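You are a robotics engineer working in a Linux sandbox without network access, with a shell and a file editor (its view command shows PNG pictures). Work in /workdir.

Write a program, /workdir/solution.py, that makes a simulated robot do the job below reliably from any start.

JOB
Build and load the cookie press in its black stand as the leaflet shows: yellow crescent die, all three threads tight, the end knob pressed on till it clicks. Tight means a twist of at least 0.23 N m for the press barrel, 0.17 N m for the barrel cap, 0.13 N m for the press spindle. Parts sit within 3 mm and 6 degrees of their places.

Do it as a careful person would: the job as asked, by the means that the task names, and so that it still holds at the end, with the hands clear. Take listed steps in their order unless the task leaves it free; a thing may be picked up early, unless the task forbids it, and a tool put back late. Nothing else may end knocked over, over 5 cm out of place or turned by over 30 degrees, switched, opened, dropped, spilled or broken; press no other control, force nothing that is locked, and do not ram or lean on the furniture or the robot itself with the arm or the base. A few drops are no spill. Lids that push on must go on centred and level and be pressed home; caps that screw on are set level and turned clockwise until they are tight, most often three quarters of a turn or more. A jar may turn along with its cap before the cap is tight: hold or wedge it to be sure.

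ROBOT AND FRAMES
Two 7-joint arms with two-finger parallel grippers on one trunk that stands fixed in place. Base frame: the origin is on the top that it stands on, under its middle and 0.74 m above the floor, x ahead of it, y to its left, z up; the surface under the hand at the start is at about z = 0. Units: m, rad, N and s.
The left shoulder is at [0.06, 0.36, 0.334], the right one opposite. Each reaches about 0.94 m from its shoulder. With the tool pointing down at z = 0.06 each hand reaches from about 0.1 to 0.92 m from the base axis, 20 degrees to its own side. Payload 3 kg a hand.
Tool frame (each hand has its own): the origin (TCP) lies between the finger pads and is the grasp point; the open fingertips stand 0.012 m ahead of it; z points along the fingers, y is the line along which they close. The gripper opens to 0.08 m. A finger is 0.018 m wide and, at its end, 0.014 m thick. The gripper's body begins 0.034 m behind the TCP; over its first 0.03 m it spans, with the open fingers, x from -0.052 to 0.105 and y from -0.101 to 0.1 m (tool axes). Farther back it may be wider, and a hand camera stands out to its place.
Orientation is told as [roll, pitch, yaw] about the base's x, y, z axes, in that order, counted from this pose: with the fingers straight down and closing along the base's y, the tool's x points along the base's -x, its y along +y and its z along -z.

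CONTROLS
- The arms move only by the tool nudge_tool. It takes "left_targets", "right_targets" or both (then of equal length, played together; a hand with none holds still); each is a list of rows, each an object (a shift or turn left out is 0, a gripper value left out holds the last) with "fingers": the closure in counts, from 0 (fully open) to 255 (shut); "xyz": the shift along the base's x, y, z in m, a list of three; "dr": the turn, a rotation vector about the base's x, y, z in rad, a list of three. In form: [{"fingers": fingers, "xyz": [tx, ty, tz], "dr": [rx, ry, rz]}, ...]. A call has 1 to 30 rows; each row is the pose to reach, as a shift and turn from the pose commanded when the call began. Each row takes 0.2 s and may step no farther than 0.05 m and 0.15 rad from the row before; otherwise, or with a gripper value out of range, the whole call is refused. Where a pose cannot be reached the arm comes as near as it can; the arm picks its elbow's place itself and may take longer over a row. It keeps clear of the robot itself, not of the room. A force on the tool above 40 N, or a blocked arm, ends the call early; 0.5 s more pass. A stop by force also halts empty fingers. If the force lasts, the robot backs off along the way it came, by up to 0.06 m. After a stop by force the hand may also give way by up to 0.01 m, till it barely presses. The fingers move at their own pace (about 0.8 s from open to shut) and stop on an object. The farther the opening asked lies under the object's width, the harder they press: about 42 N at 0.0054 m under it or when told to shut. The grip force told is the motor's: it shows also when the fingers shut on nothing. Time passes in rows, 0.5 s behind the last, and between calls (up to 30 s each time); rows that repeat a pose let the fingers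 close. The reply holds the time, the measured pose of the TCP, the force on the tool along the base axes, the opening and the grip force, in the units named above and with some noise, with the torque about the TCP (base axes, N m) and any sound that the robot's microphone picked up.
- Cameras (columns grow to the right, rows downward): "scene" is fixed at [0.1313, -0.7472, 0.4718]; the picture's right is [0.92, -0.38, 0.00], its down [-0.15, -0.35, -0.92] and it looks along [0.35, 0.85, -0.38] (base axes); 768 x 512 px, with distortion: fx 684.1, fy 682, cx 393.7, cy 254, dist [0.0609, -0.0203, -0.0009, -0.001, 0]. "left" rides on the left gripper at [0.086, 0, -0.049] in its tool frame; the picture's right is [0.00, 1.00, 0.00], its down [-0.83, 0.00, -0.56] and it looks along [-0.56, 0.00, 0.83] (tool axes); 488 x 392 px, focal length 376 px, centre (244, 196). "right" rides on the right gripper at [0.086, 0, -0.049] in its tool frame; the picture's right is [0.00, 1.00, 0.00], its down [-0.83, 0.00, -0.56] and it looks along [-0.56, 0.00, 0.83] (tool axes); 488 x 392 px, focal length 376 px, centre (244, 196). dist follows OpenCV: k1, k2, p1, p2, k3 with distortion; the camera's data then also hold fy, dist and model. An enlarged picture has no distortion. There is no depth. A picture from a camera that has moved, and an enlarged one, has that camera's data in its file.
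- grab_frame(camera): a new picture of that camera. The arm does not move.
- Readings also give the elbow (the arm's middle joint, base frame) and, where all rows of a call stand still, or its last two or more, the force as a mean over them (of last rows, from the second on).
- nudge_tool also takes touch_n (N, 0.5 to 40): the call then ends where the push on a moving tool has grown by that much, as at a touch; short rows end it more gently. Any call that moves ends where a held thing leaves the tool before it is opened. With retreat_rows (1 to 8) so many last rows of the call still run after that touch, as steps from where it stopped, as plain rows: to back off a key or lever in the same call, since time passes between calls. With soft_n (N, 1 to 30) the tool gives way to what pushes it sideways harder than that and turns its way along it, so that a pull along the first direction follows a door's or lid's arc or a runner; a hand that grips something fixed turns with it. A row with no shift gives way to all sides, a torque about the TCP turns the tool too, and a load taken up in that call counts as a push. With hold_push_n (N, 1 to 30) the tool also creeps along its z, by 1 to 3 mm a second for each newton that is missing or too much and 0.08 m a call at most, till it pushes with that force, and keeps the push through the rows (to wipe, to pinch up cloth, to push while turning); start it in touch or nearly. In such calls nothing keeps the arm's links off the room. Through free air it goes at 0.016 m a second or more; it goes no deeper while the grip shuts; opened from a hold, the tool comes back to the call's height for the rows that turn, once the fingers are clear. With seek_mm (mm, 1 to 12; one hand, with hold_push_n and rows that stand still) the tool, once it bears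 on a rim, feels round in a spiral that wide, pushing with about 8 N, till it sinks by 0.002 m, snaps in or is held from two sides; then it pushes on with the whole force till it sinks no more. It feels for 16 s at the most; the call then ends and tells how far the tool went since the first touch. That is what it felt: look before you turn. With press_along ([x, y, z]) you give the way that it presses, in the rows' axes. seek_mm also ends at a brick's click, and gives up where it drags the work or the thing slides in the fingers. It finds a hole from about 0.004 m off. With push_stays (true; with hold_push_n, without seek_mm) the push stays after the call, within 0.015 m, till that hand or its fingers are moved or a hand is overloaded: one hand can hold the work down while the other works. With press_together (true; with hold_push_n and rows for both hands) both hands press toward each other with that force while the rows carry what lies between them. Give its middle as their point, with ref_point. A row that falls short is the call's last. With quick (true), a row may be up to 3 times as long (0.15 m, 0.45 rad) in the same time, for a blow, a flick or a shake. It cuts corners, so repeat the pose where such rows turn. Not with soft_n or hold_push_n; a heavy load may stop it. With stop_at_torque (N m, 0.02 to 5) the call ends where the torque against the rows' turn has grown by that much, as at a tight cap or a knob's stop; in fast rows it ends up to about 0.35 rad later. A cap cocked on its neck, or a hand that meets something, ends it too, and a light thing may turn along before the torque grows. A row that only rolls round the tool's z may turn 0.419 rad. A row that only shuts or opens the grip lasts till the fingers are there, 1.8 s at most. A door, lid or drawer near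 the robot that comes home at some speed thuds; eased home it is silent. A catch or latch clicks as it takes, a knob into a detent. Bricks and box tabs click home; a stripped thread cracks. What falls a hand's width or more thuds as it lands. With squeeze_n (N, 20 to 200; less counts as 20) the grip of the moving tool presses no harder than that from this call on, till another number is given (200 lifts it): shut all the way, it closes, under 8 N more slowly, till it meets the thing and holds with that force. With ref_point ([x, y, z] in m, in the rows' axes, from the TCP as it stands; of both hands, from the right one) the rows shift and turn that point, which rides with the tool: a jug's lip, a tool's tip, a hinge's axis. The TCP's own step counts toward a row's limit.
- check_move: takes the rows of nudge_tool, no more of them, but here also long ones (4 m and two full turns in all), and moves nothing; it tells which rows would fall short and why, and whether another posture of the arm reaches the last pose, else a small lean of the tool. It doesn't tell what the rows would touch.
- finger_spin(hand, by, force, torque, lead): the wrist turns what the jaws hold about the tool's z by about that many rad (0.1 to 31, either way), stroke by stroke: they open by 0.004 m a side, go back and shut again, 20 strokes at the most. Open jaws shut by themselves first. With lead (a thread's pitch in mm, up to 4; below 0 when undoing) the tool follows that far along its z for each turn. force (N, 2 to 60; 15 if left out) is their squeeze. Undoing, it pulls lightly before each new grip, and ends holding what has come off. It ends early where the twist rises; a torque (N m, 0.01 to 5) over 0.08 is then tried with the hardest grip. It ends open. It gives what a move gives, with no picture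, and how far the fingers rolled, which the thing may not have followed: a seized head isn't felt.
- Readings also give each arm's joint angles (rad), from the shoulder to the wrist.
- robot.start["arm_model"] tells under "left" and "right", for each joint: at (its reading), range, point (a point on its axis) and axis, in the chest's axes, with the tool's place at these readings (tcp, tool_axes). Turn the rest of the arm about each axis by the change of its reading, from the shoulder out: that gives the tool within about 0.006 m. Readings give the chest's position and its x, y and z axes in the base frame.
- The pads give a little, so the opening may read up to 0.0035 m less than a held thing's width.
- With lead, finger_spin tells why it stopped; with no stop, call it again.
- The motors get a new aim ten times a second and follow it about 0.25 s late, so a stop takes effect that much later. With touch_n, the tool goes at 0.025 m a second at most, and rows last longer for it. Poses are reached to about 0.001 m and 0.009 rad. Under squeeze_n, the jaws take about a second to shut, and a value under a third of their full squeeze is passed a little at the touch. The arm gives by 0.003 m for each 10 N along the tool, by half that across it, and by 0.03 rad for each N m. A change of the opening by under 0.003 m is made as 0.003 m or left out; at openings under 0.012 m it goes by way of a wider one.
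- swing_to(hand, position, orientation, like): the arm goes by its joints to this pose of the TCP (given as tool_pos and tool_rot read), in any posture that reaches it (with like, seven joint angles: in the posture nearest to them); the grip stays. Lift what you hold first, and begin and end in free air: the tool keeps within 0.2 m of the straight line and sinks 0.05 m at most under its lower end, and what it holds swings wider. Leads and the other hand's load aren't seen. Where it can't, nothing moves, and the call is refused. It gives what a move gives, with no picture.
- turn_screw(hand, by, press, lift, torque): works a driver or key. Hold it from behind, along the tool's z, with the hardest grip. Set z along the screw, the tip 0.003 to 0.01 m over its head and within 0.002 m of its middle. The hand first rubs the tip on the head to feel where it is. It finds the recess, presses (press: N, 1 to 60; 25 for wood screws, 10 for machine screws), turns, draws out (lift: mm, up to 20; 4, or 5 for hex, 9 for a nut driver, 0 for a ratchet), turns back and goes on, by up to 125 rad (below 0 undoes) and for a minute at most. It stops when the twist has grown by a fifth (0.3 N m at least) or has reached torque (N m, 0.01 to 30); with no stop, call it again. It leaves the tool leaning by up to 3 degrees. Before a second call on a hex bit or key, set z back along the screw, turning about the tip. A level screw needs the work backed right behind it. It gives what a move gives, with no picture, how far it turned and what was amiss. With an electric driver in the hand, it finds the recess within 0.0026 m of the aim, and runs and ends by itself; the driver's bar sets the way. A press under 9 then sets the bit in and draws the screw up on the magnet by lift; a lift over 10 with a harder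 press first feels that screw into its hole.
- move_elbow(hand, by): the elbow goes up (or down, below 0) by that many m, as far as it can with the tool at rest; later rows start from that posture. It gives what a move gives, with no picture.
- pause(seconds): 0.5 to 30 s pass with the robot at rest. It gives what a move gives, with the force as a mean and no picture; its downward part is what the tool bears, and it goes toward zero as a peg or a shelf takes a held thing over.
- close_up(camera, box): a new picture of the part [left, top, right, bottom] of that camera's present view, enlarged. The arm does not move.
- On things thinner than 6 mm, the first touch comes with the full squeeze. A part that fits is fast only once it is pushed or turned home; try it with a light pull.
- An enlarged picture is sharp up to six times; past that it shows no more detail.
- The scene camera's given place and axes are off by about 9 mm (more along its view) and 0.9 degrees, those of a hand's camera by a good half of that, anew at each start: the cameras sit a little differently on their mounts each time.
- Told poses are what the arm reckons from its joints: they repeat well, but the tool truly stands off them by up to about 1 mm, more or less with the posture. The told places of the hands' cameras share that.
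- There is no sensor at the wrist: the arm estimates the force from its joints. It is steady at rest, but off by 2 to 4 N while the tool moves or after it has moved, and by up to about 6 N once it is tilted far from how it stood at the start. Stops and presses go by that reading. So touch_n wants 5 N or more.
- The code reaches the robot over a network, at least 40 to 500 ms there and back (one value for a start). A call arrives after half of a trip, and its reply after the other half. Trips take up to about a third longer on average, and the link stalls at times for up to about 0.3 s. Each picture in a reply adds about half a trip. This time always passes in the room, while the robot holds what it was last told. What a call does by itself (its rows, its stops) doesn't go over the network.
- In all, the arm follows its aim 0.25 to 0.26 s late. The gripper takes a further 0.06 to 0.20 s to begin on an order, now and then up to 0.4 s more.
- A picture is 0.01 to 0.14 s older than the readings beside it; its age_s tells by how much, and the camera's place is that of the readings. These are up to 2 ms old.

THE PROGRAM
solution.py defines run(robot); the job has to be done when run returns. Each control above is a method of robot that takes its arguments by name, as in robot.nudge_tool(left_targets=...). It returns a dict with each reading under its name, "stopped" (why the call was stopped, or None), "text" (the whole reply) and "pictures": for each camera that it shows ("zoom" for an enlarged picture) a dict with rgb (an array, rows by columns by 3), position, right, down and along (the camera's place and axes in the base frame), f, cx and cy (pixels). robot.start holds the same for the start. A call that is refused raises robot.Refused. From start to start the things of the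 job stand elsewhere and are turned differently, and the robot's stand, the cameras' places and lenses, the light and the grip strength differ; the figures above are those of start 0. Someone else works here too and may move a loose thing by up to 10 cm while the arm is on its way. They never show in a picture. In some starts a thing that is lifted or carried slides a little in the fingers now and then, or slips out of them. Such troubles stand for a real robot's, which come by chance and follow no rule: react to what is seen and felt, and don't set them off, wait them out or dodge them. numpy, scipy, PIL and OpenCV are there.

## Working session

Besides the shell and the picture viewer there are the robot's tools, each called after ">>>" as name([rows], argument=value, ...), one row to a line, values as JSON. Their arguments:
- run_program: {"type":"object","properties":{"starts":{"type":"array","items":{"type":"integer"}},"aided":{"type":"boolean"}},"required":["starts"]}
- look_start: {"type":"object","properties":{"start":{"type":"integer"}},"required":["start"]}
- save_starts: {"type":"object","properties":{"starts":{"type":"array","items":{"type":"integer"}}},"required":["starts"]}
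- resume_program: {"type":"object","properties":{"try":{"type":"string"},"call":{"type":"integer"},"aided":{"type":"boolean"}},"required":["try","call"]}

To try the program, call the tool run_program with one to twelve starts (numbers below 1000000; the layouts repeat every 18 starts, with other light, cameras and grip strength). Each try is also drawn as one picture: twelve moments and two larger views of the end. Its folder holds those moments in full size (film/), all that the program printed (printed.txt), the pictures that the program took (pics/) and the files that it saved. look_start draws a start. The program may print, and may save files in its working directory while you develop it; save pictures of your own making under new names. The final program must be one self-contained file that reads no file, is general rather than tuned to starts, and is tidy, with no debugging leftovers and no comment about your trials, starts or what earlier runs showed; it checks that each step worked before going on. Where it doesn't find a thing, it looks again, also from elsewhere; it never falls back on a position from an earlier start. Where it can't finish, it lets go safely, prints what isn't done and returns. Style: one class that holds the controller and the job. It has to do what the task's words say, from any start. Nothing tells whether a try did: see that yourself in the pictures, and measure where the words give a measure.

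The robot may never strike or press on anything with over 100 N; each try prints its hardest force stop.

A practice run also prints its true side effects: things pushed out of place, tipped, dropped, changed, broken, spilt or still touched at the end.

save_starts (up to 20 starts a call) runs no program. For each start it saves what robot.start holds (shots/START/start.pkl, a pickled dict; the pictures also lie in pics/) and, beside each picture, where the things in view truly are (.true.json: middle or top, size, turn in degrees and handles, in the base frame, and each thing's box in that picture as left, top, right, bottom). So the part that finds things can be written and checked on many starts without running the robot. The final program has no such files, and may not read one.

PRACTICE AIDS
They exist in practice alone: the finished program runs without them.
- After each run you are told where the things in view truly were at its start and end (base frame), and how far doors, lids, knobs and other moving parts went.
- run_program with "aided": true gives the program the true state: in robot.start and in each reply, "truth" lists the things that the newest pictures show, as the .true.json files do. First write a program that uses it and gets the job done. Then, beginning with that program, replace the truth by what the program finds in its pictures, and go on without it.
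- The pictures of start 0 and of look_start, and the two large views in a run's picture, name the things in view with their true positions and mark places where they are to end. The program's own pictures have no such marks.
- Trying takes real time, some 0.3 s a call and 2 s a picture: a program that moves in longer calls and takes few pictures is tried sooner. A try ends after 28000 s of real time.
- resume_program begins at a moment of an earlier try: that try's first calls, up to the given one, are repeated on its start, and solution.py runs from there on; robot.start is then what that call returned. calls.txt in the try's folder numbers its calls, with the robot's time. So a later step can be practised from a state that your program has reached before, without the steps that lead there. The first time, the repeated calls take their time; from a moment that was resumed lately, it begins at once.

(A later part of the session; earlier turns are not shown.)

```bash
cd /workdir; for r in 34 31 35 19 28; do echo "== $r"; grep -v "no way\|last look" runs/028_start$r/log.txt | grep -B3 -A2 '!!!' | cut -c1-190 | grep -v "^--"; done | head -90
```

```text
== 34
  70  125 map_table 12 views; missing []; leaflets ['[0.5060 0.1340 0.0000 t0.0 y-8.0]', '[0.5420 0.7720 0.0000 t0.0 y0.0]'] (12s)
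  77  153 study ring mid [0.379  0.1858 0.0172] t14.0 y92.5 true [0.379, 0.186, 0.017] t14 y-147.0 share 0.62 (6s)
  79  164 approach right tool [0.3817 0.1862 0.0280 t14.0 y-177.8] grip [0.0 0.0 21.0 | 0.0 -0.0 -90.0] direct True 
   !!! Trying again: the ring is no longer where it was
  88  176 study ring unknown true [0.463, 0.137, 0.01] t0 y-150.0 share 0.13 (5s)
 114  214 map_table 12 views; missing []; leaflets ['[0.5060 0.1340 0.0000 t0.0 y-8.0]', '[0.5420 0.7720 0.0000 t0.0 y0.0]'] (11s)
 182  356 study die mid [0.3301 0.078  0.0105] t4.4 y120.1 true [0.33, 0.079, 0.011] t0 y-89.0 share 0.81 
 197  391 study barrel mid [0.3546 0.4612 0.0251] t92.1 y-103.6 true [0.354, 0.462, 0.025] t93 y72.0 share 0.38 (7s)
 197  391 approach none 
   !!! Trying again: the barrel cannot be reached
 208  424 study barrel mid [0.3544 0.4613 0.0246] t92.4 y-104.8 true [0.354, 0.462, 0.025] t93 y72.0 share 0.39 (7s)
 208  424 approach none 
   !!! Trying again: the barrel cannot be reached
 220  457 study barrel mid [0.3544 0.4613 0.0247] t92.5 y-103.8 true [0.354, 0.462, 0.025] t93 y72.0 share 0.40 (7s)
 222  472 approach right tool [0.3419 0.4598 0.0323 t30.7 y-9.9] grip [59.1 0.0 -0.9 | -56.4 0.0 -88.8] direct False 
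 320  752 study dough mid [0.3423 0.2981 0.0336] t0.0 y-15.7 true [0.342, 0.298, 0.034] t0 y1.0 share 0.57 
 322  759 approach right tool [0.3423 0.2981 0.0521 t0.0 y44.3] grip [0.0 -0.0 44.0 | 0.0 0.0 -120.0] direct True 
 336  774 glide right goal [0.3420 0.2986 0.1123 t0.5 y44.4] at [0.3422 0.2983 0.0578 t0.5 y44.3] ght hand): the held thing left the tool; the commanded pose is now the F[-0.2, -0.1, -2.9] 
   !!! Trying again: the dough did not come up with the hand
 348  789 check_grip [0.3 0.2 44.4 | -0.3 -0.0 -119.9] mid [0.324  0.2278 0.0724] true [0.324, 0.228, 0.073] t0 y-14.0 share 0.59 
 350  792 glide right goal [0.3239 0.2279 0.0504 t0.3 y30.0] at [0.3237 0.2278 0.0510 t0.4 y29.9]  F[-0.9, -0.8, 2.2] 
== 31
 422  916 study dough mid [0.2838 0.3863 0.0348] t0.0 y108.9 true [0.284, 0.386, 0.034] t180 y-3.0 share 0.59 (4s)
 426  933 approach right tool [0.2847 0.3855 0.0532 t10.0 y-41.1] grip [6.4 0.0 43.4 | -9.9 0.0 30.4] direct True 
 441  950 glide right goal [0.2864 0.3853 0.1133 t10.3 y-40.9] at [0.2863 0.3852 0.0721 t10.3 y-40.9] ght hand): the held thing left the tool; the commanded pose is now the F[0.6, -0.8, -1.5
   !!! Trying again: the dough did not come up with the hand
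 453  965 check_grip [7.2 -0.1 43.3 | -10.3 0.0 30.6] mid [0.3237 0.3239 0.0731] true [0.322, 0.325, 0.072] t180 y8.0 share 0.88 
 456  970 glide right goal [0.3247 0.3236 0.0500 t10.1 y-30.0] at [0.3255 0.3236 0.0523 t10.1 y-29.8]  F[0.8, 0.1, 3.7] 
 467  991 study dough mid [0.3228 0.3248 0.0348] t0.0 y143.4 true [0.323, 0.325, 0.034] t180 y8.0 share 0.60 (4s)
 471 1009 approach right tool [0.3228 0.3248 0.0533 t0.0 y158.4] grip [0.0 0.0 44.0 | 0.0 0.0 -165.0] direct True 
 485 1025 glide right goal [0.3217 0.3254 0.1137 t0.4 y158.4] at [0.3218 0.3252 0.0599 t0.4 y158.4] ght hand): the held thing left the tool; the commanded pose is now the F[-0.2, -0.3, -1.6]
   !!! Trying again: the dough did not come up with the hand
 497 1041 check_grip [-1.0 -0.2 44.5 | 0.4 0.0 -165.0] mid [0.3241 0.3241 0.0719] true [0.324, 0.325, 0.071] t180 y60.0 share 0.72 
 499 1044 glide right goal [0.3234 0.3236 0.0507 t0.2 y-150.0] at [0.3234 0.3239 0.0535 t0.5 y-150.0]  F[0.6, -1.2, 2.8] 
 625 1271 study cap mid [ 0.3087 -0.0117  0.0232] t0.0 y-157.0 true [0.309, -0.012, 0.023] t0 y-48.0 share 0.78 (5s)
 628 1283 approach left tool [0.3087 -0.0117 0.0262 t0.0 y143.0] grip [-0.0 0.0 18.0 | 0.0 0.0 120.0] direct True 
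 638 1294 glide left goal [0.3097 -0.0112 0.0866 t0.4 y143.1] at [0.3098 -0.0113 0.0744 t0.5 y143.0] ft hand): the held thing left the tool; the commanded pose is now the  F[-0.7, -1.1, 0.0]
   !!! Trying again: the cap did not come up with the hand
 670 1339 map_table 12 views; missing []; leaflets ['[0.4920 0.1440 0.0000 t0.0 y9.0]', '[0.5380 0.8220 0.0000 t0.0 y0.0]'] (9s)
 680 1366 study cap mid [ 0.3089 -0.0123  0.0231] t0.0 y-51.7 true [0.31, -0.013, 0.023] t0 y-55.0 share 0.70 (5s)
== 35
 176  384 study die mid [0.3309 0.0309 0.0112] t7.5 y-154.9 true [0.331, 0.03, 0.011] t0 y-74.0 share 0.68 
 178  392 approach right tool [0.3309 0.0319 0.0186 t7.5 y1.6] grip [0.0 0.0 9.5 | -0.0 -0.0 -23.7] direct True 
 183  398 glide right goal [0.3311 0.0323 0.0187 t7.4 y1.6] at [0.3312 0.0340 0.0352 t7.5 y1.6] touch F[0.4, -0.3, -0.3] 
   !!! Trying again: the fingers did not get round the die
 188  408 study die mid [0.3311 0.0297 0.0105] t3.2 y23.0 true [0.331, 0.029, 0.011] t0 y-74.0 share 0.83 
 203  449 study barrel mid [0.3555 0.3594 0.0301] t90.0 y20.7 true [0.354, 0.359, 0.03] t90 y-159.0 share 0.37 (12s)
 234  529 study barrel mid [0.1933 0.0344 0.0473] t0.0 y68.6 true [0.194, 0.034, 0.048] t0 y62.0 share 0.41 (11s)
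 237  548 approach right tool [0.1933 0.0344 0.0803 t0.0 y68.6] grip [0.0 0.0 80.0 | 0.0 0.0 180.0] direct True 
 247  563 glide right goal [0.1935 0.0348 0.1403 t0.2 y68.6] at [0.1928 0.0344 0.1402 t0.1 y68.6] ght hand): the held thing left the tool; the commanded pose is now the F[1.0, 0.5, 0.6] 
   !!! Trying again: the barrel did not come up with the hand
 278  611 map_table 12 views; missing ['barrel']; leaflets ['[0.4980 0.1240 0.0000 t0.0 y-7.0]', '[0.5420 0.7220 0.0000 t0.0 y0.0]'] (10s)
 282  629 study barrel unknown true [0.267, -0.054, 0.029] t84 y-3.0 share 0.26 (4s)
== 19
 364  842 study piston mid [ 0.2217 -0.1249  0.0245] t18.4 y-21.2 true [0.221, -0.125, 0.025] t18 y129.0 share 0.82 
 366  850 approach left tool [0.2155 -0.1249 0.0430 t18.4 y-118.6] grip [-0.0 -0.0 39.0 | 0.0 0.0 80.3] direct True 
 375  861 glide left goal [0.2158 -0.1251 0.1032 t18.6 y-118.5] at [0.2152 -0.1250 0.0897 t18.5 y-118.5] ft hand): the held thing left the tool; the commanded pose is now the  F[-1.8, -0.1, 
   !!! Trying again: the piston did not come up with the hand
 406  906 map_table 12 views; missing []; leaflets ['[0.4840 -0.0200 0.0000 t0.0 y-6.0]', '[0.5400 0.6720 0.0000 t0.0 y0.0]'] (8s)
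 415  932 study piston mid [ 0.1449 -0.1661  0.0141] t111.3 y-165.7 true [0.145, -0.166, 0.014] t111 y-168.0 share 0.70 
 683 1666 check_grip [-7.3 0.0 11.5 | 49.5 -0.0 78.0] mid [ 0.3298 -0.0193  0.2355] true [0.33, -0.019, 0.234] t1 y-110.0 share 0.51 
 686 1670 glide right goal [0.3365 -0.0188 0.2146 t59.7 y-172.9] at [0.3372 -0.0182 0.2280 t59.6 y-173.0] touch F[-0.5, -1.8, -0.7] 
 687 1687 press {'seek_mm': 4} at [0.3367 -0.0183 0.2273 t59.8 y-173.9] the right tool went since the first touch: [-0.0006, -0.0004, 0.0] 
   !!! Trying again: the knob did not go in
 694 1697 check_grip [-7.5 0.0 11.1 | 49.5 -0.0 78.0] mid [ 0.2765 -0.2038  0.0578] true [0.277, -0.204, 0.055] t8 y-116.0 share 0.58 
 696 1701 glide right goal [0.2814 -0.2040 0.0167 t49.7 y180.0] at [0.2816 -0.2042 0.0256 t49.7 y179.7] touch F[-1.2, -1.4, 1.2] 
== 28
  75  153 study ring mid [0.2921 0.1788 0.0178] t0.0 y121.1 true [0.293, 0.18, 0.018] t0 y-179.0 share 0.68 (6s)
  77  166 approach right tool [0.2921 0.1788 0.0289 t0.0 y-28.9] grip [0.0 -0.0 21.0 | 0.0 0.0 30.0] direct True 
  85  176 glide right goal [0.2926 0.1786 0.0892 t0.2 y-29.3] at [0.2928 0.1782 0.0659 t0.3 y-29.3] ght hand): the held thing left the tool; the commanded pose is now the F[0.0, 0.7, -2.2] 
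   !!! Trying again: the ring did not come up with the hand
 115  218 map_table 12 views; missing []; leaflets ['[0.3540 0.0280 0.0000 t0.0 y-5.0]', '[0.4380 0.7200 0.0000 t0.0 y0.0]'] (10s)
 124  252 study ring mid [0.2921 0.1784 0.0174] t0.0 y0.7 true [0.293, 0.179, 0.018] t0 y-179.0 share 0.68 (6s)
```

```bash
cd /workdir && ls && ls dev dev/src && wc -l dev/src/* && cat dev/build.sh && cat dev/src/00_head* dev/src/05_const*
```

```text
dev
m.png
m0.png
m1.png
m2.png
pics
runs
shots
solution.py
start0
dev:
allsurv.py
am.py
base.py
build.sh
cache
cal1.py
close.py
dims.py
ed.py
exp
kin.py
leaf.py
lg.sh
mont.py
moved.py
off.py
old
phantom.py
probes.py
refus.py
rep.py
show.sh
slides.py
src
stat.py
stops.py
surv.py
sweep.py
track.py
truth.py

dev/src:
00_head.py
05_const.py
10_geom.py
20_motion.py
30_vision.py
35_fit.py
40_map.py
50_look.py
60_grasp.py
70_job.py
   26 dev/src/00_head.py
   60 dev/src/05_const.py
  201 dev/src/10_geom.py
  252 dev/src/20_motion.py
  100 dev/src/30_vision.py
   98 dev/src/35_fit.py
  156 dev/src/40_map.py
  108 dev/src/50_look.py
  303 dev/src/60_grasp.py
  174 dev/src/70_job.py
 1478 total
cd /workdir; cat dev/src/*.py $@ > solution.py; python3 -c "import ast;ast.parse(open('solution.py').read())"
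"""Builds and loads the cookie press in its stand.

The hand cameras are calibrated on the screws of the stand and map the table. Each part is
then found by fitting its shape to the edges in the pictures, stood upright if need be, taken
from above and set on the press by touch. Poses are 4x4 matrices in the base frame.
"""
import contextlib
import functools
import itertools

import cv2
import numpy as np
from scipy import ndimage
from scipy.linalg import block_diag
from scipy.optimize import least_squares
from scipy.spatial.transform import Rotation

SIDE = {'left': 1, 'right': -1}
DOWN = np.diag([-1., 1., -1., 1.])  # the tool with its fingers straight down
LENS = np.array([.086, 0, -.049])  # the hand camera in the tool frame
LENS_LEAN = .598  # the angle between the fingers and that camera's line of sight
EYE = np.array([[0, -np.cos(LENS_LEAN), -np.sin(LENS_LEAN), 0], [1, 0, 0, 0],
                [0, -np.sin(LENS_LEAN), np.cos(LENS_LEAN), 0], [0, 0, 0, 1]])  # its axes
VIEW, FOCAL = np.array([488, 392]), 376  # its picture's size and focal length in pixels
FULL_OPENING = .08
SCREWS = np.array([(x, y, .0075) for x in (.035, -.035) for y in (.035, -.035)])  # on the stand

# A part's frame lies in the middle of its underside, with z up as it sits in the press.
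# solid, holes: its prisms, each (bottom, top, half width, sides); 0 sides mean round, a box has two half widths.
# tilts: the ways in which it may rest. grips: where on its axis to take it, and its width there; best first.
# slant: how far off its axis the fingers may point when it goes into the press.
# entry, rest, seat: its height as it meets the press, when it has gone in, and when it is home.
# A part without a rest goes in farther than the fingers can follow, and is let go over the rim.
# sunk: lower down in the press, none of it shows clearly.
# twist: the torque to which it is tightened. play: how far off the axis it may sit, if it is a loose fit.
PARTS = {
    'ring': dict(solid=[(.0007, .0198, .0277, 6)], holes=[(.0007, .0033, .0168, 0), (.0033, .0198, .0243, 0)],
                 colour='red', tilts=(0, .35, 1.57, 2.8, 3.14), grips=[(.014, .0555), (.01, .0555)],
                 slant=.3, entry=.012, rest=.006, seat=.006),
    'die': dict(solid=[(0, .004, .022, 0)], holes=[], reversible=True,
                colour='yellow', tilts=(0, .35), grips=[(.0025, .044)],
                slant=.3, entry=.026, seat=.009),
    'barrel': dict(solid=[(0, .094, .023, 0), (.017, .0267, .0262, 0)], holes=[(0, .094, .0215, 0)], clear=True,
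                   colour='glass', tilts=(0, 1.63, 3.14),
                   grips=[(.073, .046), (.06, .046), (.047, .046), (.086, .046), (.022, .0524), (.006, .046)],
                   slant=0, entry=.026, rest=.0195, seat=.013, sunk=.028, twist=.55),
    'dough': dict(solid=[(.001, .051, .017, 0)], holes=[], reversible=True, soft=True,
                  colour='yellow', tilts=(0, .3, 1.57), grips=[(.037, .0343), (.028, .0343)],
                  slant=.3, entry=.108, seat=.013, sunk=.058, play=.005),
    'piston': dict(solid=[(.001, .011, .019, 0), (.011, .039, .0075, 0)], holes=[],
                   colour='pale', tilts=(0, .35, 1.95), grips=[(.032, .0145)],
                   slant=.3, entry=.108, seat=.065, sunk=.058),
    'cap': dict(solid=[(.0005, .0155, .028, 0), (.0155, .03, .011, 0)], holes=[(.0005, .012, .0235, 0), (.012, .03, .0063, 0)],
                colour='red', tilts=(0, .35, 1.57, 2.5, 3.14), grips=[(.011, .056), (.007, .056)],
                slant=0, entry=.107, rest=.103, seat=.096, twist=.42),
    'spindle': dict(solid=[(0, .076, .005, 0), (.076, .085, .0112, 0), (.085, .099, .006, 6), (.099, .1085, .004, 0)], holes=[],
                    colour='steel', tilts=(0, 1.5), grips=[(.078, .0225)],
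                    slant=1.6, entry=.126, rest=.114, seat=.105, twist=.3),
    'handle': dict(solid=[(.0005, .014, (.0445, .006), 4), (.0005, .014, .0142, 0)], holes=[(.0005, .014, .0063, 6)], reversible=True,
                   colour='black', tilts=(0, .45, 1.57), grips=[(.007, .028), (.0115, .028)],
                   slant=.3, entry=.215, rest=.191, seat=.191),
    'knob': dict(solid=[(0, .013, .01, 0), (.005, .016, .008, 0)], holes=[(0, .002, .0043, 0)],
                 colour='red', tilts=(0, .5, 1.57, 3.14), grips=[(.009, .02), (.011, .02), (.005, .02)],
                 slant=1.4, entry=.215, rest=.2065, seat=.2055),
}
COLOURS = ['red', 'yellow', 'black', 'pale', 'steel', 'glass']
TRUNK = [(0, 1.2, .05, 0), (0, .1, (.07, .09), 4)]
ARM_BASE = [(0, .149, .097, 0), (0, .4, .068, 0)]
# The radii of the balls that cover an arm: shoulder, upper arm, forearm, wrist and hand.
ARM_RADII = np.array([.077, .077, .077, .075, .11, .1, .09, .08, .055, .062, .062, .065, .11])
STAND = [(0, .0075, (.042, .042), 4), (0, .012, .035, 0)]
HOLDER = [(0, .03, .013, 0)]  # the wooden one that the spindle stands in
BOARD = .008  # its thickness
LEAFLET = [(0, .31, (.09, .218), 4)]  # a leaning block that takes in a leaflet and its prop
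LEAFLET_LEAN = .524
CELL, LEVEL = .002, .004  # the table's map: the width of its cells and the step between its levels
GRID_CORNER, GRID = np.array([-.06, -.7, 0]), (390, 800)
TOPS = np.r_[BOARD:.05:.004, .05:.2:.012]  # the heights that the map tells apart for clutter
SURVEY = {  # where the cameras go to see the table: x, y, z and their lean
    'right': [(.36, -.4, .58, 0), (.24, -.32, .52, 0), (.18, -.24, .5, .5),
              (.36, -.16, .58, 0), (.24, -.08, .52, 0), (.28, 0, .6, .45)],
    'left': [(.36, .56, .58, 0), (.28, .48, .6, .45), (.24, .4, .52, 0),
             (.36, .32, .58, 0), (.18, .24, .5, .5), (.24, .16, .52, 0)],
}
PARKED = np.array([.1, -.3, -1, 2, -.3, 1.2, -.8])  # an arm's joints when it is out of the way
PLAY, TIGHT_PLAY = .014, .0075  # how much wider than a part the fingers open, as a rule and where room is short
```

```bash
cd /workdir && cat dev/src/60_grasp*
```

```text
    # Taking parts and putting them down

    def seats(self, name):
        """The poses of a part in the finished press, for each way round that it fits."""
        if name == 'ring':
            yaws = np.pi / 6 + np.arange(6) * np.pi / 3
        elif name == 'handle':
            yaws = yaw_of(self.where['spindle']) - yaw_of(self.stand) + np.arange(6) * np.pi / 3
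        else:
            yaws = np.arange(12) * np.pi / 6
        return np.array([self.stand @ spin(yaw) @ rise(PARTS[name]['seat']) for yaw in yaws])

    def seatings(self, name, grip, width):
        """The tool poses that bring a held part to the press, each with the free one to which it is then lowered."""
        shape, hold = PARTS[name], np.linalg.inv(grip)
        if tilt_of(hold @ DOWN) > shape['slant'] + .15:
            return []
        fingertips = placed(hold, finger_corners(width).reshape(-1, 3))[:, 2].min()
        lowest = shape.get('rest', shape['entry'] + .0015 - fingertips)
        seats = self.seats(name) @ rise(-shape['seat'])
        ends = seats @ rise(lowest) @ hold
        free = self.hand_gap(ends, hand_balls(width + PLAY), [name]) > -.0005
        return list(zip((seats @ rise(shape['entry'] + .03) @ hold)[free], ends[free]))

    def put_downs(self, name, grip, width):
        """Tool poses that set a held part down at the origin, and their costs: the more upright it ends, the less."""
        balls, options = hand_balls(width + PLAY), []
        steady = {'spindle': 0, 'barrel': .2, 'dough': .2}.get(name, .55)  # it rights itself from so far
        for tip in np.arange(-18, 19) * np.pi / 18:
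            tool = pitch(np.arctan2(grip[0, 2], -grip[2, 2]) + tip) @ DOWN
            tool = rise(-underside_of(name, tool @ grip)) @ tool
            off = np.abs(tilt_of(tool @ grip) - np.array([0, np.pi / 2, np.pi]))
            cost = np.where(off < (steady, .36, steady), (0, 20, 40) + 8 * off, np.inf).min()
            if np.isfinite(cost) and (placed(tool, balls[:, :3])[:, 2] - balls[:, 3]).min() > -.001:
                options.append((cost + tilt_of(tool @ DOWN), tool))
        return sorted(options, key=lambda option: option[0])

    def distrust(self, tools):
        """A cost for tool poses that are like those tried before with the same part."""
        return sum(10 * (np.abs(tools - tried).max((1, 2)) < .3) for tried in self.tried)

    def rolls(self, name):
        return name == 'barrel' and abs(self.where[name][2, 2]) < .5

    def grasps(self, name):
        """Ways to take a part: a cost, the tool's pose, the part's width, and the tool's poses over the press.

        Without any such poses, the part has to be put down and taken anew.
        """
        shape, rests = PARTS[name], [self.where[name]]
        if shape.get('reversible') and tilt_of(rests[0]) > 1:
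            rests.append(reversed_pose(name, rests[0]))
        options = []
        least = .002 if self.rolls(name) and len(self.tried) < 2 else -.004  # the map errs on the safe side
        for pose, (rank, (site, width)), depth, slant in itertools.product(
                rests, enumerate(shape['grips']), (.007, .0095), np.arange(-16, 17) * np.pi / 18):
            yaws = {0: np.arctan2(pose[2, 1], pose[2, 0]) + np.arange(24) * np.pi / 12,
                    4: (0, np.pi), 6: np.pi / 6 + np.arange(6) * np.pi / 3}[shape['solid'][0][3]]
            tools = np.array([pose @ spin(yaw) for yaw in yaws]) @ rise(site) @ pitch(slant) @ DOWN @ rise(-depth)
            tools, balls = tools[tilt_of(tools @ DOWN) < 1.2], hand_balls(width + TIGHT_PLAY)
            if not len(tools) or (distance(shape['solid'], pose, placed(tools[0], balls[:, :3])) - balls[:, 3]).min() < .003:
                continue
            gaps = np.min([self.gap(placed(tools @ rise(-back), balls[:, :3]), [name]) for back in (0, .012, .03, .06)],
                          axis=0) - balls[:, 3]
            costs = (.3 * (np.maximum(1 - gaps / .009, 0) ** 2).sum(1) + 20000 * np.maximum(-gaps.min(1), 0)
                     + 1.5 * rank + 600 * (depth - .007) + 2 * tilt_of(tools @ DOWN) + self.distrust(tools))
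            if shape.get('soft'):  # held off its middle, it would swing in the light grip
                costs += 800 * abs(site - height_of(shape) / 2) * np.sin(tilt_of(pose))
            grip = np.linalg.inv(tools[0]) @ pose
            downs = self.put_downs(name, grip, width)
            overs = [over for over, _ in self.seatings(name, grip, width)] if abs(slant) < shape['slant'] + .06 else []
            for cost, tool in zip(costs[gaps.min(1) > least], tools[gaps.min(1) > least]):
                if overs:
                    options.append((cost + 5 * abs(slant), tool, width, overs))
                if downs:
                    options.append((cost + 14 + downs[0][0], tool, width, []))
        return sorted(options, key=lambda option: option[0])

    def choices(self, name):
        """The grasps that the arms can make, best first.

        Each is a cost, a hand, its posture 6 cm short, the tool's pose, the part's width, and whether it can go in so.
        """
        options, choices, at_press = self.grasps(name), [], {}
        while options or choices:
            if options and (not choices or choices[0][0] > options[0][0] + 4):  # better ones may yet come
                batch, options = options[:100], options[100:]
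                tools = np.array([option[1] for option in batch])
                for hand in SIDE:
                    joints, cost = self.postures(hand, tools @ rise(-.06))
                    there, strain = self.inverse(hand, tools, joints, ease=0)
                    strain[self.arm_gap(hand, there) < .003] = np.inf
                    cost = (cost + strain + self.inverse(hand, rise(.06) @ tools, there, ease=0)[1]) / 2
                    choices += zip(cost + [option[0] for option in batch], itertools.repeat(hand), joints, batch)
                choices = sorted((choice for choice in choices if np.isfinite(choice[0])), key=lambda choice: choice[0])
                continue
            cost, hand, joints, (_, tool, width, overs) = choices.pop(0)
            if overs and (hand, id(overs)) not in at_press:
                at_press[hand, id(overs)] = overs, self.postures(hand, overs)[1].min()
            if not overs or at_press[hand, id(overs)][1] < 15:
                yield cost, hand, joints, tool, width, bool(overs)

    def effort(self, name):
        """The cost of the best grasp of a part."""
        return next(self.choices(name), [200])[0]

    def in_the_way(self, name):
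        """A loose part that has to go before another one can be taken well, or None."""
        where, effort, found = self.where, self.effort(name), None
        away = {other: np.linalg.norm(middle_of(other, where[other]) - middle_of(name, where[name]))
                for other in where if other != name and other not in self.done}
        for other in sorted(away, key=away.get):
            if found is None and effort > 35 and away[other] < .16:
                self.where = {key: pose for key, pose in self.where.items() if key != other}
                if self.effort(name) < effort - (60 if other == 'spindle' else 25):
                    found = other
        self.where = where
        return found

    def approach(self, name):
        """Takes a hand to the best grasp that it can get to, but 6 cm short. Returns the hand and the grasp, or None."""
        for _, hand, joints, tool, width, direct in itertools.islice(self.choices(name), 20):
            self.park(*set(SIDE) - {hand})
            play = PLAY if self.hand_gap(tool, hand_balls(width + PLAY), [name]) > .003 else TIGHT_PLAY
            if abs(self.now[hand + '_opening'] - width - play) > .001:
                self.open_to(hand, width + play)
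            if self.travel(hand, joints):
                return hand, tool, width, direct
        return None

    def last_look(self, hand, name):
        """Corrects a part's pose from just above it, and makes sure that nobody has moved it."""
        shape, pose = PARTS[name], self.where[name]
        middle = middle_of(name, pose)
        pose, found = self.fit(shape, pose, [self.picture(hand, middle, .14)], (.004, .003, .002, .0012),
                               (.002, .002, .0004, .01, .01, .02), frame(middle))
        if found.mean() < (.22 if shape.get('clear') else .35):
            raise RuntimeError(f'the {name} is no longer where it was')
        self.where[name] = pose

    def pick(self, name, hand, tool, width):
        """Makes a grasp and lifts the part."""
        grip = np.linalg.inv(tool) @ self.where[name]
        self.tried.append(tool)
        for back in (.05, .025):
            self.settle(hand, tool @ rise(-back))
            self.last_look(hand, name)
            tool = self.where[name] @ np.linalg.inv(grip)
        self.glide(hand, tool, step=.005, touch_n=7)
        if np.linalg.norm((self.tool(hand) - tool)[:3, 3]) > .003:
            self.misses += 1
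            raise RuntimeError(f'the fingers did not get round the {name}')
        if PARTS[name].get('soft'):
            self.pinch(hand, width)
        else:
            self.open_to(hand, 0, squeeze_n=40 if name == 'knob' else 30)
        tool, pose = self.tool(hand), self.where[name]
        self.held, self.width = (hand, name, centred(name, np.linalg.inv(tool) @ pose)), width
        if not self.holding():
            self.let_go(hand, width)
            raise RuntimeError(f'the fingers missed the {name}')
        del self.where[name]
        self.tried.pop()
        self.misses = 0
        self.withdraw(hand)
        if not self.holding() or np.linalg.norm((self.tool(hand) - tool)[:3, 3]) < .03:
            raise RuntimeError(f'the {name} did not come up with the hand')

    def pinch(self, hand, width):
        """Takes soft dough lightly.

        Jaws that come to rest on a thing short of the opening asked squeeze it hard. So they first stop
        just clear of the dough, and are then asked for less than their smallest step of 3 mm.
        """
        for _ in range(6):
            self.open_to(hand, width)
            opening = self.now[hand + '_opening']
            if abs(opening - width) < .0008:
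                self.open_to(hand, opening - .0022)
                if self.squeeze(hand) > .9:
                    return
                if self.now[hand + '_opening'] < width - .0015:
                    width -= .001
            self.open_to(hand, width + PLAY)

    def squeeze(self, hand):
        return np.mean([self.call('pause', seconds=.5)[hand + '_grip_force'] for _ in range(3)])

    def holding(self):
        """Tells whether the part taken is still between the fingers."""
        hand, name, _ = self.held
        if PARTS[name].get('soft'):
            return self.squeeze(hand) > .3
        return -.0045 < self.call('pause', seconds=.5)[hand + '_opening'] - self.width < .003

    def check_grip(self):
        """Looks how the held part sits in the fingers, since it may have slid down or swung."""
        hand, name, grip = self.held
        if not self.holding():
            raise RuntimeError(f'the {name} has slipped out')
        shape, tool = PARTS[name], self.tool(hand)
        view = self.picture(hand, middle_of(name, tool @ grip), height_of(shape) + .07)
        dent = np.diag([1, self.now[hand + '_opening'] / self.width if shape.get('soft') else 1, 1, 1])
        fits = [self.fit(shape, rise(-slide) @ tool @ pitch(tip) @ dent @ grip, [view], (.004, .003, .002, .0012, .0008),
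                         (.001, .0003, .001, .003, .04, .003), tool) for slide in (0, .005) for tip in (0, -.1, .1)]
        scores = [found.mean() - .1 * bool(index) for index, (_, found) in enumerate(fits)]
        if max(scores) > .25:
            pose = np.linalg.inv(tool @ dent) @ fits[np.argmax(scores)][0]
            self.held = hand, name, frame(pose[:3, 3], turn_between(np.eye(4), pose))

    def let_go(self, hand, width):
        """Opens the fingers a little and backs away."""
        self.open_to(hand, width + PLAY)
        self.held = None
        self.withdraw(hand)

    def free_spots(self):
        """A few spots to put a part on, handy and with room round them, and their costs."""
        spots = np.array(self.spots)
        around = [(.06 * np.cos(yaw), .06 * np.sin(yaw), .02) for yaw in np.arange(8) * np.pi / 4]
        taken = np.any([self.gap(spots + (0, 0, height)) < height - .003 for height in (.02, .05)], axis=0)
        away = np.hypot(*(spots - self.stand[:3, 3])[:, :2].T)
        cost = (10 * away + 4 * np.abs(spots[:, 0] - .3) + 100 * (taken | (away < .13))
                - 200 * np.minimum(self.gap(spots[:, None] + around).min(1), .02))
        chosen = []
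        for index in np.argsort(cost):
            if len(chosen) < 6 and all(np.linalg.norm(spots[index] - spots[other]) > .05 for other in chosen):
                chosen.append(index)
        return spots[chosen], cost[chosen]

    def put_down(self):
        """Sets the held part on a free spot, as nearly upright as the hand can."""
        hand, name, grip = self.held
        spots, costs = (np.repeat(column, 12, 0) for column in self.free_spots())
        balls = hand_balls(self.width + PLAY)
        for _, tool in self.put_downs(name, grip, self.width)[:5]:
            under = frame(-middle_of(name, tool @ grip) * (1, 1, 0)) @ tool
            goals = np.array([frame(spot) @ spin(turn * np.pi / 6) @ under for turn, spot in enumerate(spots)])
            blocked = np.minimum(self.hand_gap(goals, balls) + .002, self.hand_gap(goals @ rise(-.05), balls) - .01) < 0
            extra = costs + self.distrust(goals) + np.where(blocked, np.inf, self.postures(hand, goals)[1])
            choice = self.reach(rise(.04) @ goals, extra, [hand])
            if choice:
                break
        else:
            raise RuntimeError(f'there is no room to put the {name} down')
        self.check_grip()
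        goal, level, grip = goals[choice[1]], spots[choice[1], 2], self.held[2]
        goal = rise(level - underside_of(name, goal @ grip)) @ goal
        self.tried.append(goal)
        self.settle(hand, rise(.014) @ goal)
        self.glide(hand, rise(-.001 if PARTS[name].get('soft') else -.006) @ goal, step=.002, touch_n=5)
        pose = self.tool(hand) @ grip
        self.where[name] = rise(level - underside_of(name, pose)) @ pose
        self.let_go(hand, self.width)

    def shove(self, name):
        """Pushes a part that the fingers cannot get round to where it has more room."""
        pose, self.misses = self.where[name], 0
        middle, body = middle_of(name, pose), placed(pose, corners_of(PARTS[name]['solid'], .003))
        upper = body[body[:, 2] > max(body[:, 2].min(), BOARD) + .002]
        starts, ends, costs = [], [], []
        for yaw, turn, dip in itertools.product(np.arange(16) * np.pi / 8, np.arange(4) * np.pi / 2, (.005, .009)):
            ahead, aside, height = ((body - middle * (1, 1, 0)) @ spin(yaw)[:3, :3]).T
            lane = np.abs(aside) < .01
            start, end = (frame((*middle[:2], 0), (0, 0, yaw)) @ frame((along, 0, height[lane].max() + .012 - dip))
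                          @ spin(turn) @ DOWN for along in ahead[lane].min() + np.array([-.022, .018]))
            if self.hand_gap(np.array([start, (start + end) / 2, end]), hand_balls(0), [name]).min() > .001:
                gaps = self.gap(upper + np.linspace(0, .035, 5)[:, None, None] * spin(yaw)[:3, 0], [name])
                if gaps.min(initial=0) > gaps[0].min(initial=0) - .001:
                    starts.append(start)
                    ends.append(end)
                    costs.append(-1000 * np.minimum(gaps[-1] - upper[:, 2], 0).sum() / len(body) - 300 * dip)
        choice = starts and self.reach(rise(.05) @ starts, np.array(costs) + self.distrust(np.array(starts)))
        if not choice:
            raise RuntimeError(f'the {name} cannot be reached')
        hand, index = choice
        self.open_to(hand, 0)
        self.tried.append(starts[index])
        if not self.glide(hand, starts[index], step=.005, touch_n=7):
            self.glide(hand, ends[index], step=.003, touch_n=7)
        self.withdraw(hand)
        del self.where[name]  # it may have rolled on or moved its neighbours, so the table is to be mapped anew

    def roll(self, name):
        """Rolls the lying barrel under the fingertips to the side where it has more room."""
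        pose, self.misses, (_, length, radius, _) = self.where[name], 0, PARTS[name]['solid'][0]
        axis = placed(rise(.01) @ pose, np.linspace((0, 0, 0), (0, 0, length), 10))
        way = max((frame(middle_of(name, pose), (0, 0, np.arctan2(pose[1, 2], pose[0, 2]) + turn)) for turn in (0, np.pi)),
                  key=lambda way: self.gap(axis + .025 * way[:3, 1], [name]).min())
        leans, turns = np.reshape(np.meshgrid(np.linspace(-.6, .6, 7), (0, np.pi)), (2, -1))
        starts = np.array([way @ frame((0, -.008, radius - .003), (0, lean, 0)) @ spin(turn) @ rise(.012) @ DOWN
                           for lean, turn in zip(leans, turns)])
        self.tried.append(starts[0])
        choice = self.reach(rise(.04) @ starts, 4 * np.abs(leans))
        if not choice:
            raise RuntimeError(f'the {name} cannot be reached')
        hand, index = choice
        self.open_to(hand, 0)
        self.glide(hand, starts[index], step=.002, touch_n=5)
        self.glide(hand, frame(.04 * way[:3, 1]) @ self.tool(hand), step=.003, hold_push_n=5, press_along=[0, 0, -1])
        self.withdraw(hand)
        del self.where[name]
```

```bash
cd /workdir && cat dev/src/70_job*
```

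```text
    # The job

    def insert(self):
        """Lowers the held part into the press by touch. Tells whether the hand could get there."""
        hand, name, grip = self.held
        shape = PARTS[name]
        overs = [over for over, _ in self.seatings(name, grip, self.width)]
        choice = overs and self.reach(overs, hands=[hand])
        if not choice:
            return False
        self.settle(hand, rise(-.018) @ overs[choice[1]])
        self.check_grip()
        ends = [end for _, end in self.seatings(name, self.held[2], self.width)]
        if not ends:
            return False
        end = min(ends, key=lambda end: np.linalg.norm(turn_between(self.tool(hand), end)))
        height = (end @ self.held[2])[2, 3]
        self.settle(hand, rise(shape['entry'] + .006 - height) @ end)
        self.glide(hand, rise(-.004 * ('rest' in shape)) @ end, step=.002, touch_n=6)
        if self.short_of(hand, end) > .002 and not shape.get('soft'):
            self.press(hand, 10, seek_mm=4)
        if self.short_of(hand, end) > .003 and name in ('ring', 'handle'):
            self.turn_in(hand, end)
        screws = 'twist' in shape and tilt_of(end @ DOWN) < .1
        if screws and .003 < self.short_of(hand, end) < .015:  # its thread may have caught, so it must not be lifted
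            self.settle(hand, rise(self.short_of(hand, end)) @ end)
        elif not self.holding() or self.short_of(hand, end) > .003:
            raise RuntimeError(f'the {name} did not go in')
        self.where[name] = min(self.seats(name), key=lambda seat: np.linalg.norm(
            turn_between(seat, self.tool(hand) @ self.held[2])))
        if name == 'knob':
            self.fastened = 'snap' in self.press(hand, 28)['text']
        elif screws:
            self.screw(hand, name)
        self.let_go(hand, self.width)
        return True

    def short_of(self, hand, goal):
        return self.tool(hand)[2, 3] - goal[2, 3]

    def press(self, hand, force, **options):
        """Pushes straight down."""
        return self.call('nudge_tool', **{hand + '_targets': [{}] * 10}, hold_push_n=force,
                         press_along=[0, 0, -1], **options)

    def turn_in(self, hand, end):
        """Lifts the held part, turns it a little and lowers it again, until its hexagon drops in."""
        above = rise(self.short_of(hand, end) + .002)
        for turn in (.13, -.13, .26, -.26, .39, -.39, .52):
            turned = self.stand @ spin(turn) @ np.linalg.inv(self.stand) @ end
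            self.settle(hand, above @ turned)
            self.glide(hand, rise(-.004) @ turned, step=.002, touch_n=6)
            if self.short_of(hand, end) < .003:
                return

    def screw(self, hand, name):
        """Turns the part between the fingers until it is tight."""
        self.held = None
        for _ in range(4):
            text = self.call('finger_spin', hand=hand, by=31, force=25, torque=PARTS[name]['twist'], lead=2)['text']
            self.fastened = 'rose to the torque' in text
            if self.fastened or 'hold nothing' in text:
                return

    def fasten(self, name):
        """Comes down on a part that sits loose in the press, and screws or presses it home."""
        shape, pose, (site, width) = PARTS[name], self.where[name], PARTS[name]['grips'][0]
        top = placed(pose, corners_of(shape['solid']))[:, 2].max()
        height = pose[2, 3] + site + .007 if 'twist' in shape else top + .012
        goals = np.array([self.stand @ spin(yaw) @ rise(height) @ DOWN for yaw in np.arange(12) * np.pi / 6])
        choice = self.reach(rise(.06) @ goals)
        if not choice:
            raise RuntimeError('the press cannot be reached')
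        hand, goal = choice[0], goals[choice[1]]
        if 'twist' in shape:
            self.open_to(hand, width + 2 * PLAY)
            self.settle(hand, rise(.04) @ goal)
            if not self.glide(hand, goal, step=.004, touch_n=7):
                self.screw(hand, name)
            self.let_go(hand, width)
        else:
            self.open_to(hand, 0)
            self.settle(hand, rise(.006) @ goal)
            self.glide(hand, rise(-.004) @ goal, step=.002, touch_n=6)
            self.press(hand, 30 if name == 'knob' else 8)
            self.fastened = True
            self.withdraw(hand)

    def recover(self):
        """After a mishap: takes the hands out from among the things, and puts down what is still held."""
        if self.held and not self.holding():
            self.held = None
        for hand in SIDE:
            if self.hand_gap(self.tool(hand), self.balls(hand)) < .03:
                self.withdraw(hand)
        if self.held:
            self.put_down()

    def clear_away(self):
        """Sets down whatever is still held, and takes both arms aside."""
        with contextlib.suppress(RuntimeError, self.robot.Refused):
            self.recover()
        if self.held:  # there is no way to a free spot, so it goes down where it is
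            hand, name, grip = self.held
            self.glide(hand, rise(-underside_of(name, self.tool(hand) @ grip)) @ self.tool(hand), touch_n=6)
            self.let_go(hand, self.width)
        for hand in SIDE:
            with contextlib.suppress(RuntimeError):
                self.park(hand)

    def carry(self, name, to_press):
        """Takes a part to the press, or else to a free spot. One that is hemmed in is pushed out first."""
        loose = not self.on_press(name) and (name != 'spindle' or tilt_of(self.where[name]) > .5)
        grasp = not (loose and self.misses > 1) and self.approach(name)
        if grasp:
            *grasp, direct = grasp
            self.pick(name, *grasp)
            if not (to_press and direct and self.insert()):
                self.put_down()
        elif name in ('die', 'piston') and self.on_press(name):  # it has stuck on its way down
            self.fasten(name)
        elif not loose:
            raise RuntimeError(f'the {name} cannot be taken')
        elif self.rolls(name):
            self.roll(name)
        else:
            self.shove(name)

    def advance(self, name):
        """Takes the next step with a part whose pose is known. Tells whether it is home instead."""
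        shape, pose = PARTS[name], self.where[name]
        needs_fastening = 'twist' in shape or name == 'knob'
        aside = np.hypot(*(middle_of(name, pose) - self.stand[:3, 3])[:2])
        above = pose[2, 3] - shape['seat']
        if aside < shape.get('play', .003) and abs(above) < .003 and tilt_of(pose) < .12 and self.fastened >= needs_fastening:
            return True
        if needs_fastening and aside < .008 and tilt_of(pose) < .15 and -.003 < above < shape['rest'] - shape['seat'] + .003:
            self.fasten(name)
            return False
        self.fastened = False
        other = self.in_the_way(name)
        if other is None:
            self.carry(name, to_press=True)
        elif self.find(other):
            self.carry(other, to_press=False)
        return False

    def mount_part(self, name):
        """Looks at a part and takes the next step with it, over and over, until it is home."""
        self.fastened, self.tried, self.misses = False, [], 0
        for _ in range(20):
            try:
                self.recover()
                if not self.find(name):
                    raise LookupError(f'the {name} was not found')
                if self.advance(name):
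                    return self.done.append(name)
            except (RuntimeError, self.robot.Refused) as trouble:
                print(f'Trying again: {trouble}')
        raise LookupError(f'the {name} could not be fitted')

    def run(self):
        try:
            self.set_up()
            for name in PARTS:
                self.mount_part(name)
        except (RuntimeError, LookupError, self.robot.Refused) as trouble:
            print(f'Not done: {", ".join(name for name in PARTS if name not in self.done)} ({trouble})')
        self.clear_away()


def run(robot):
    CookiePress(robot).run()
```

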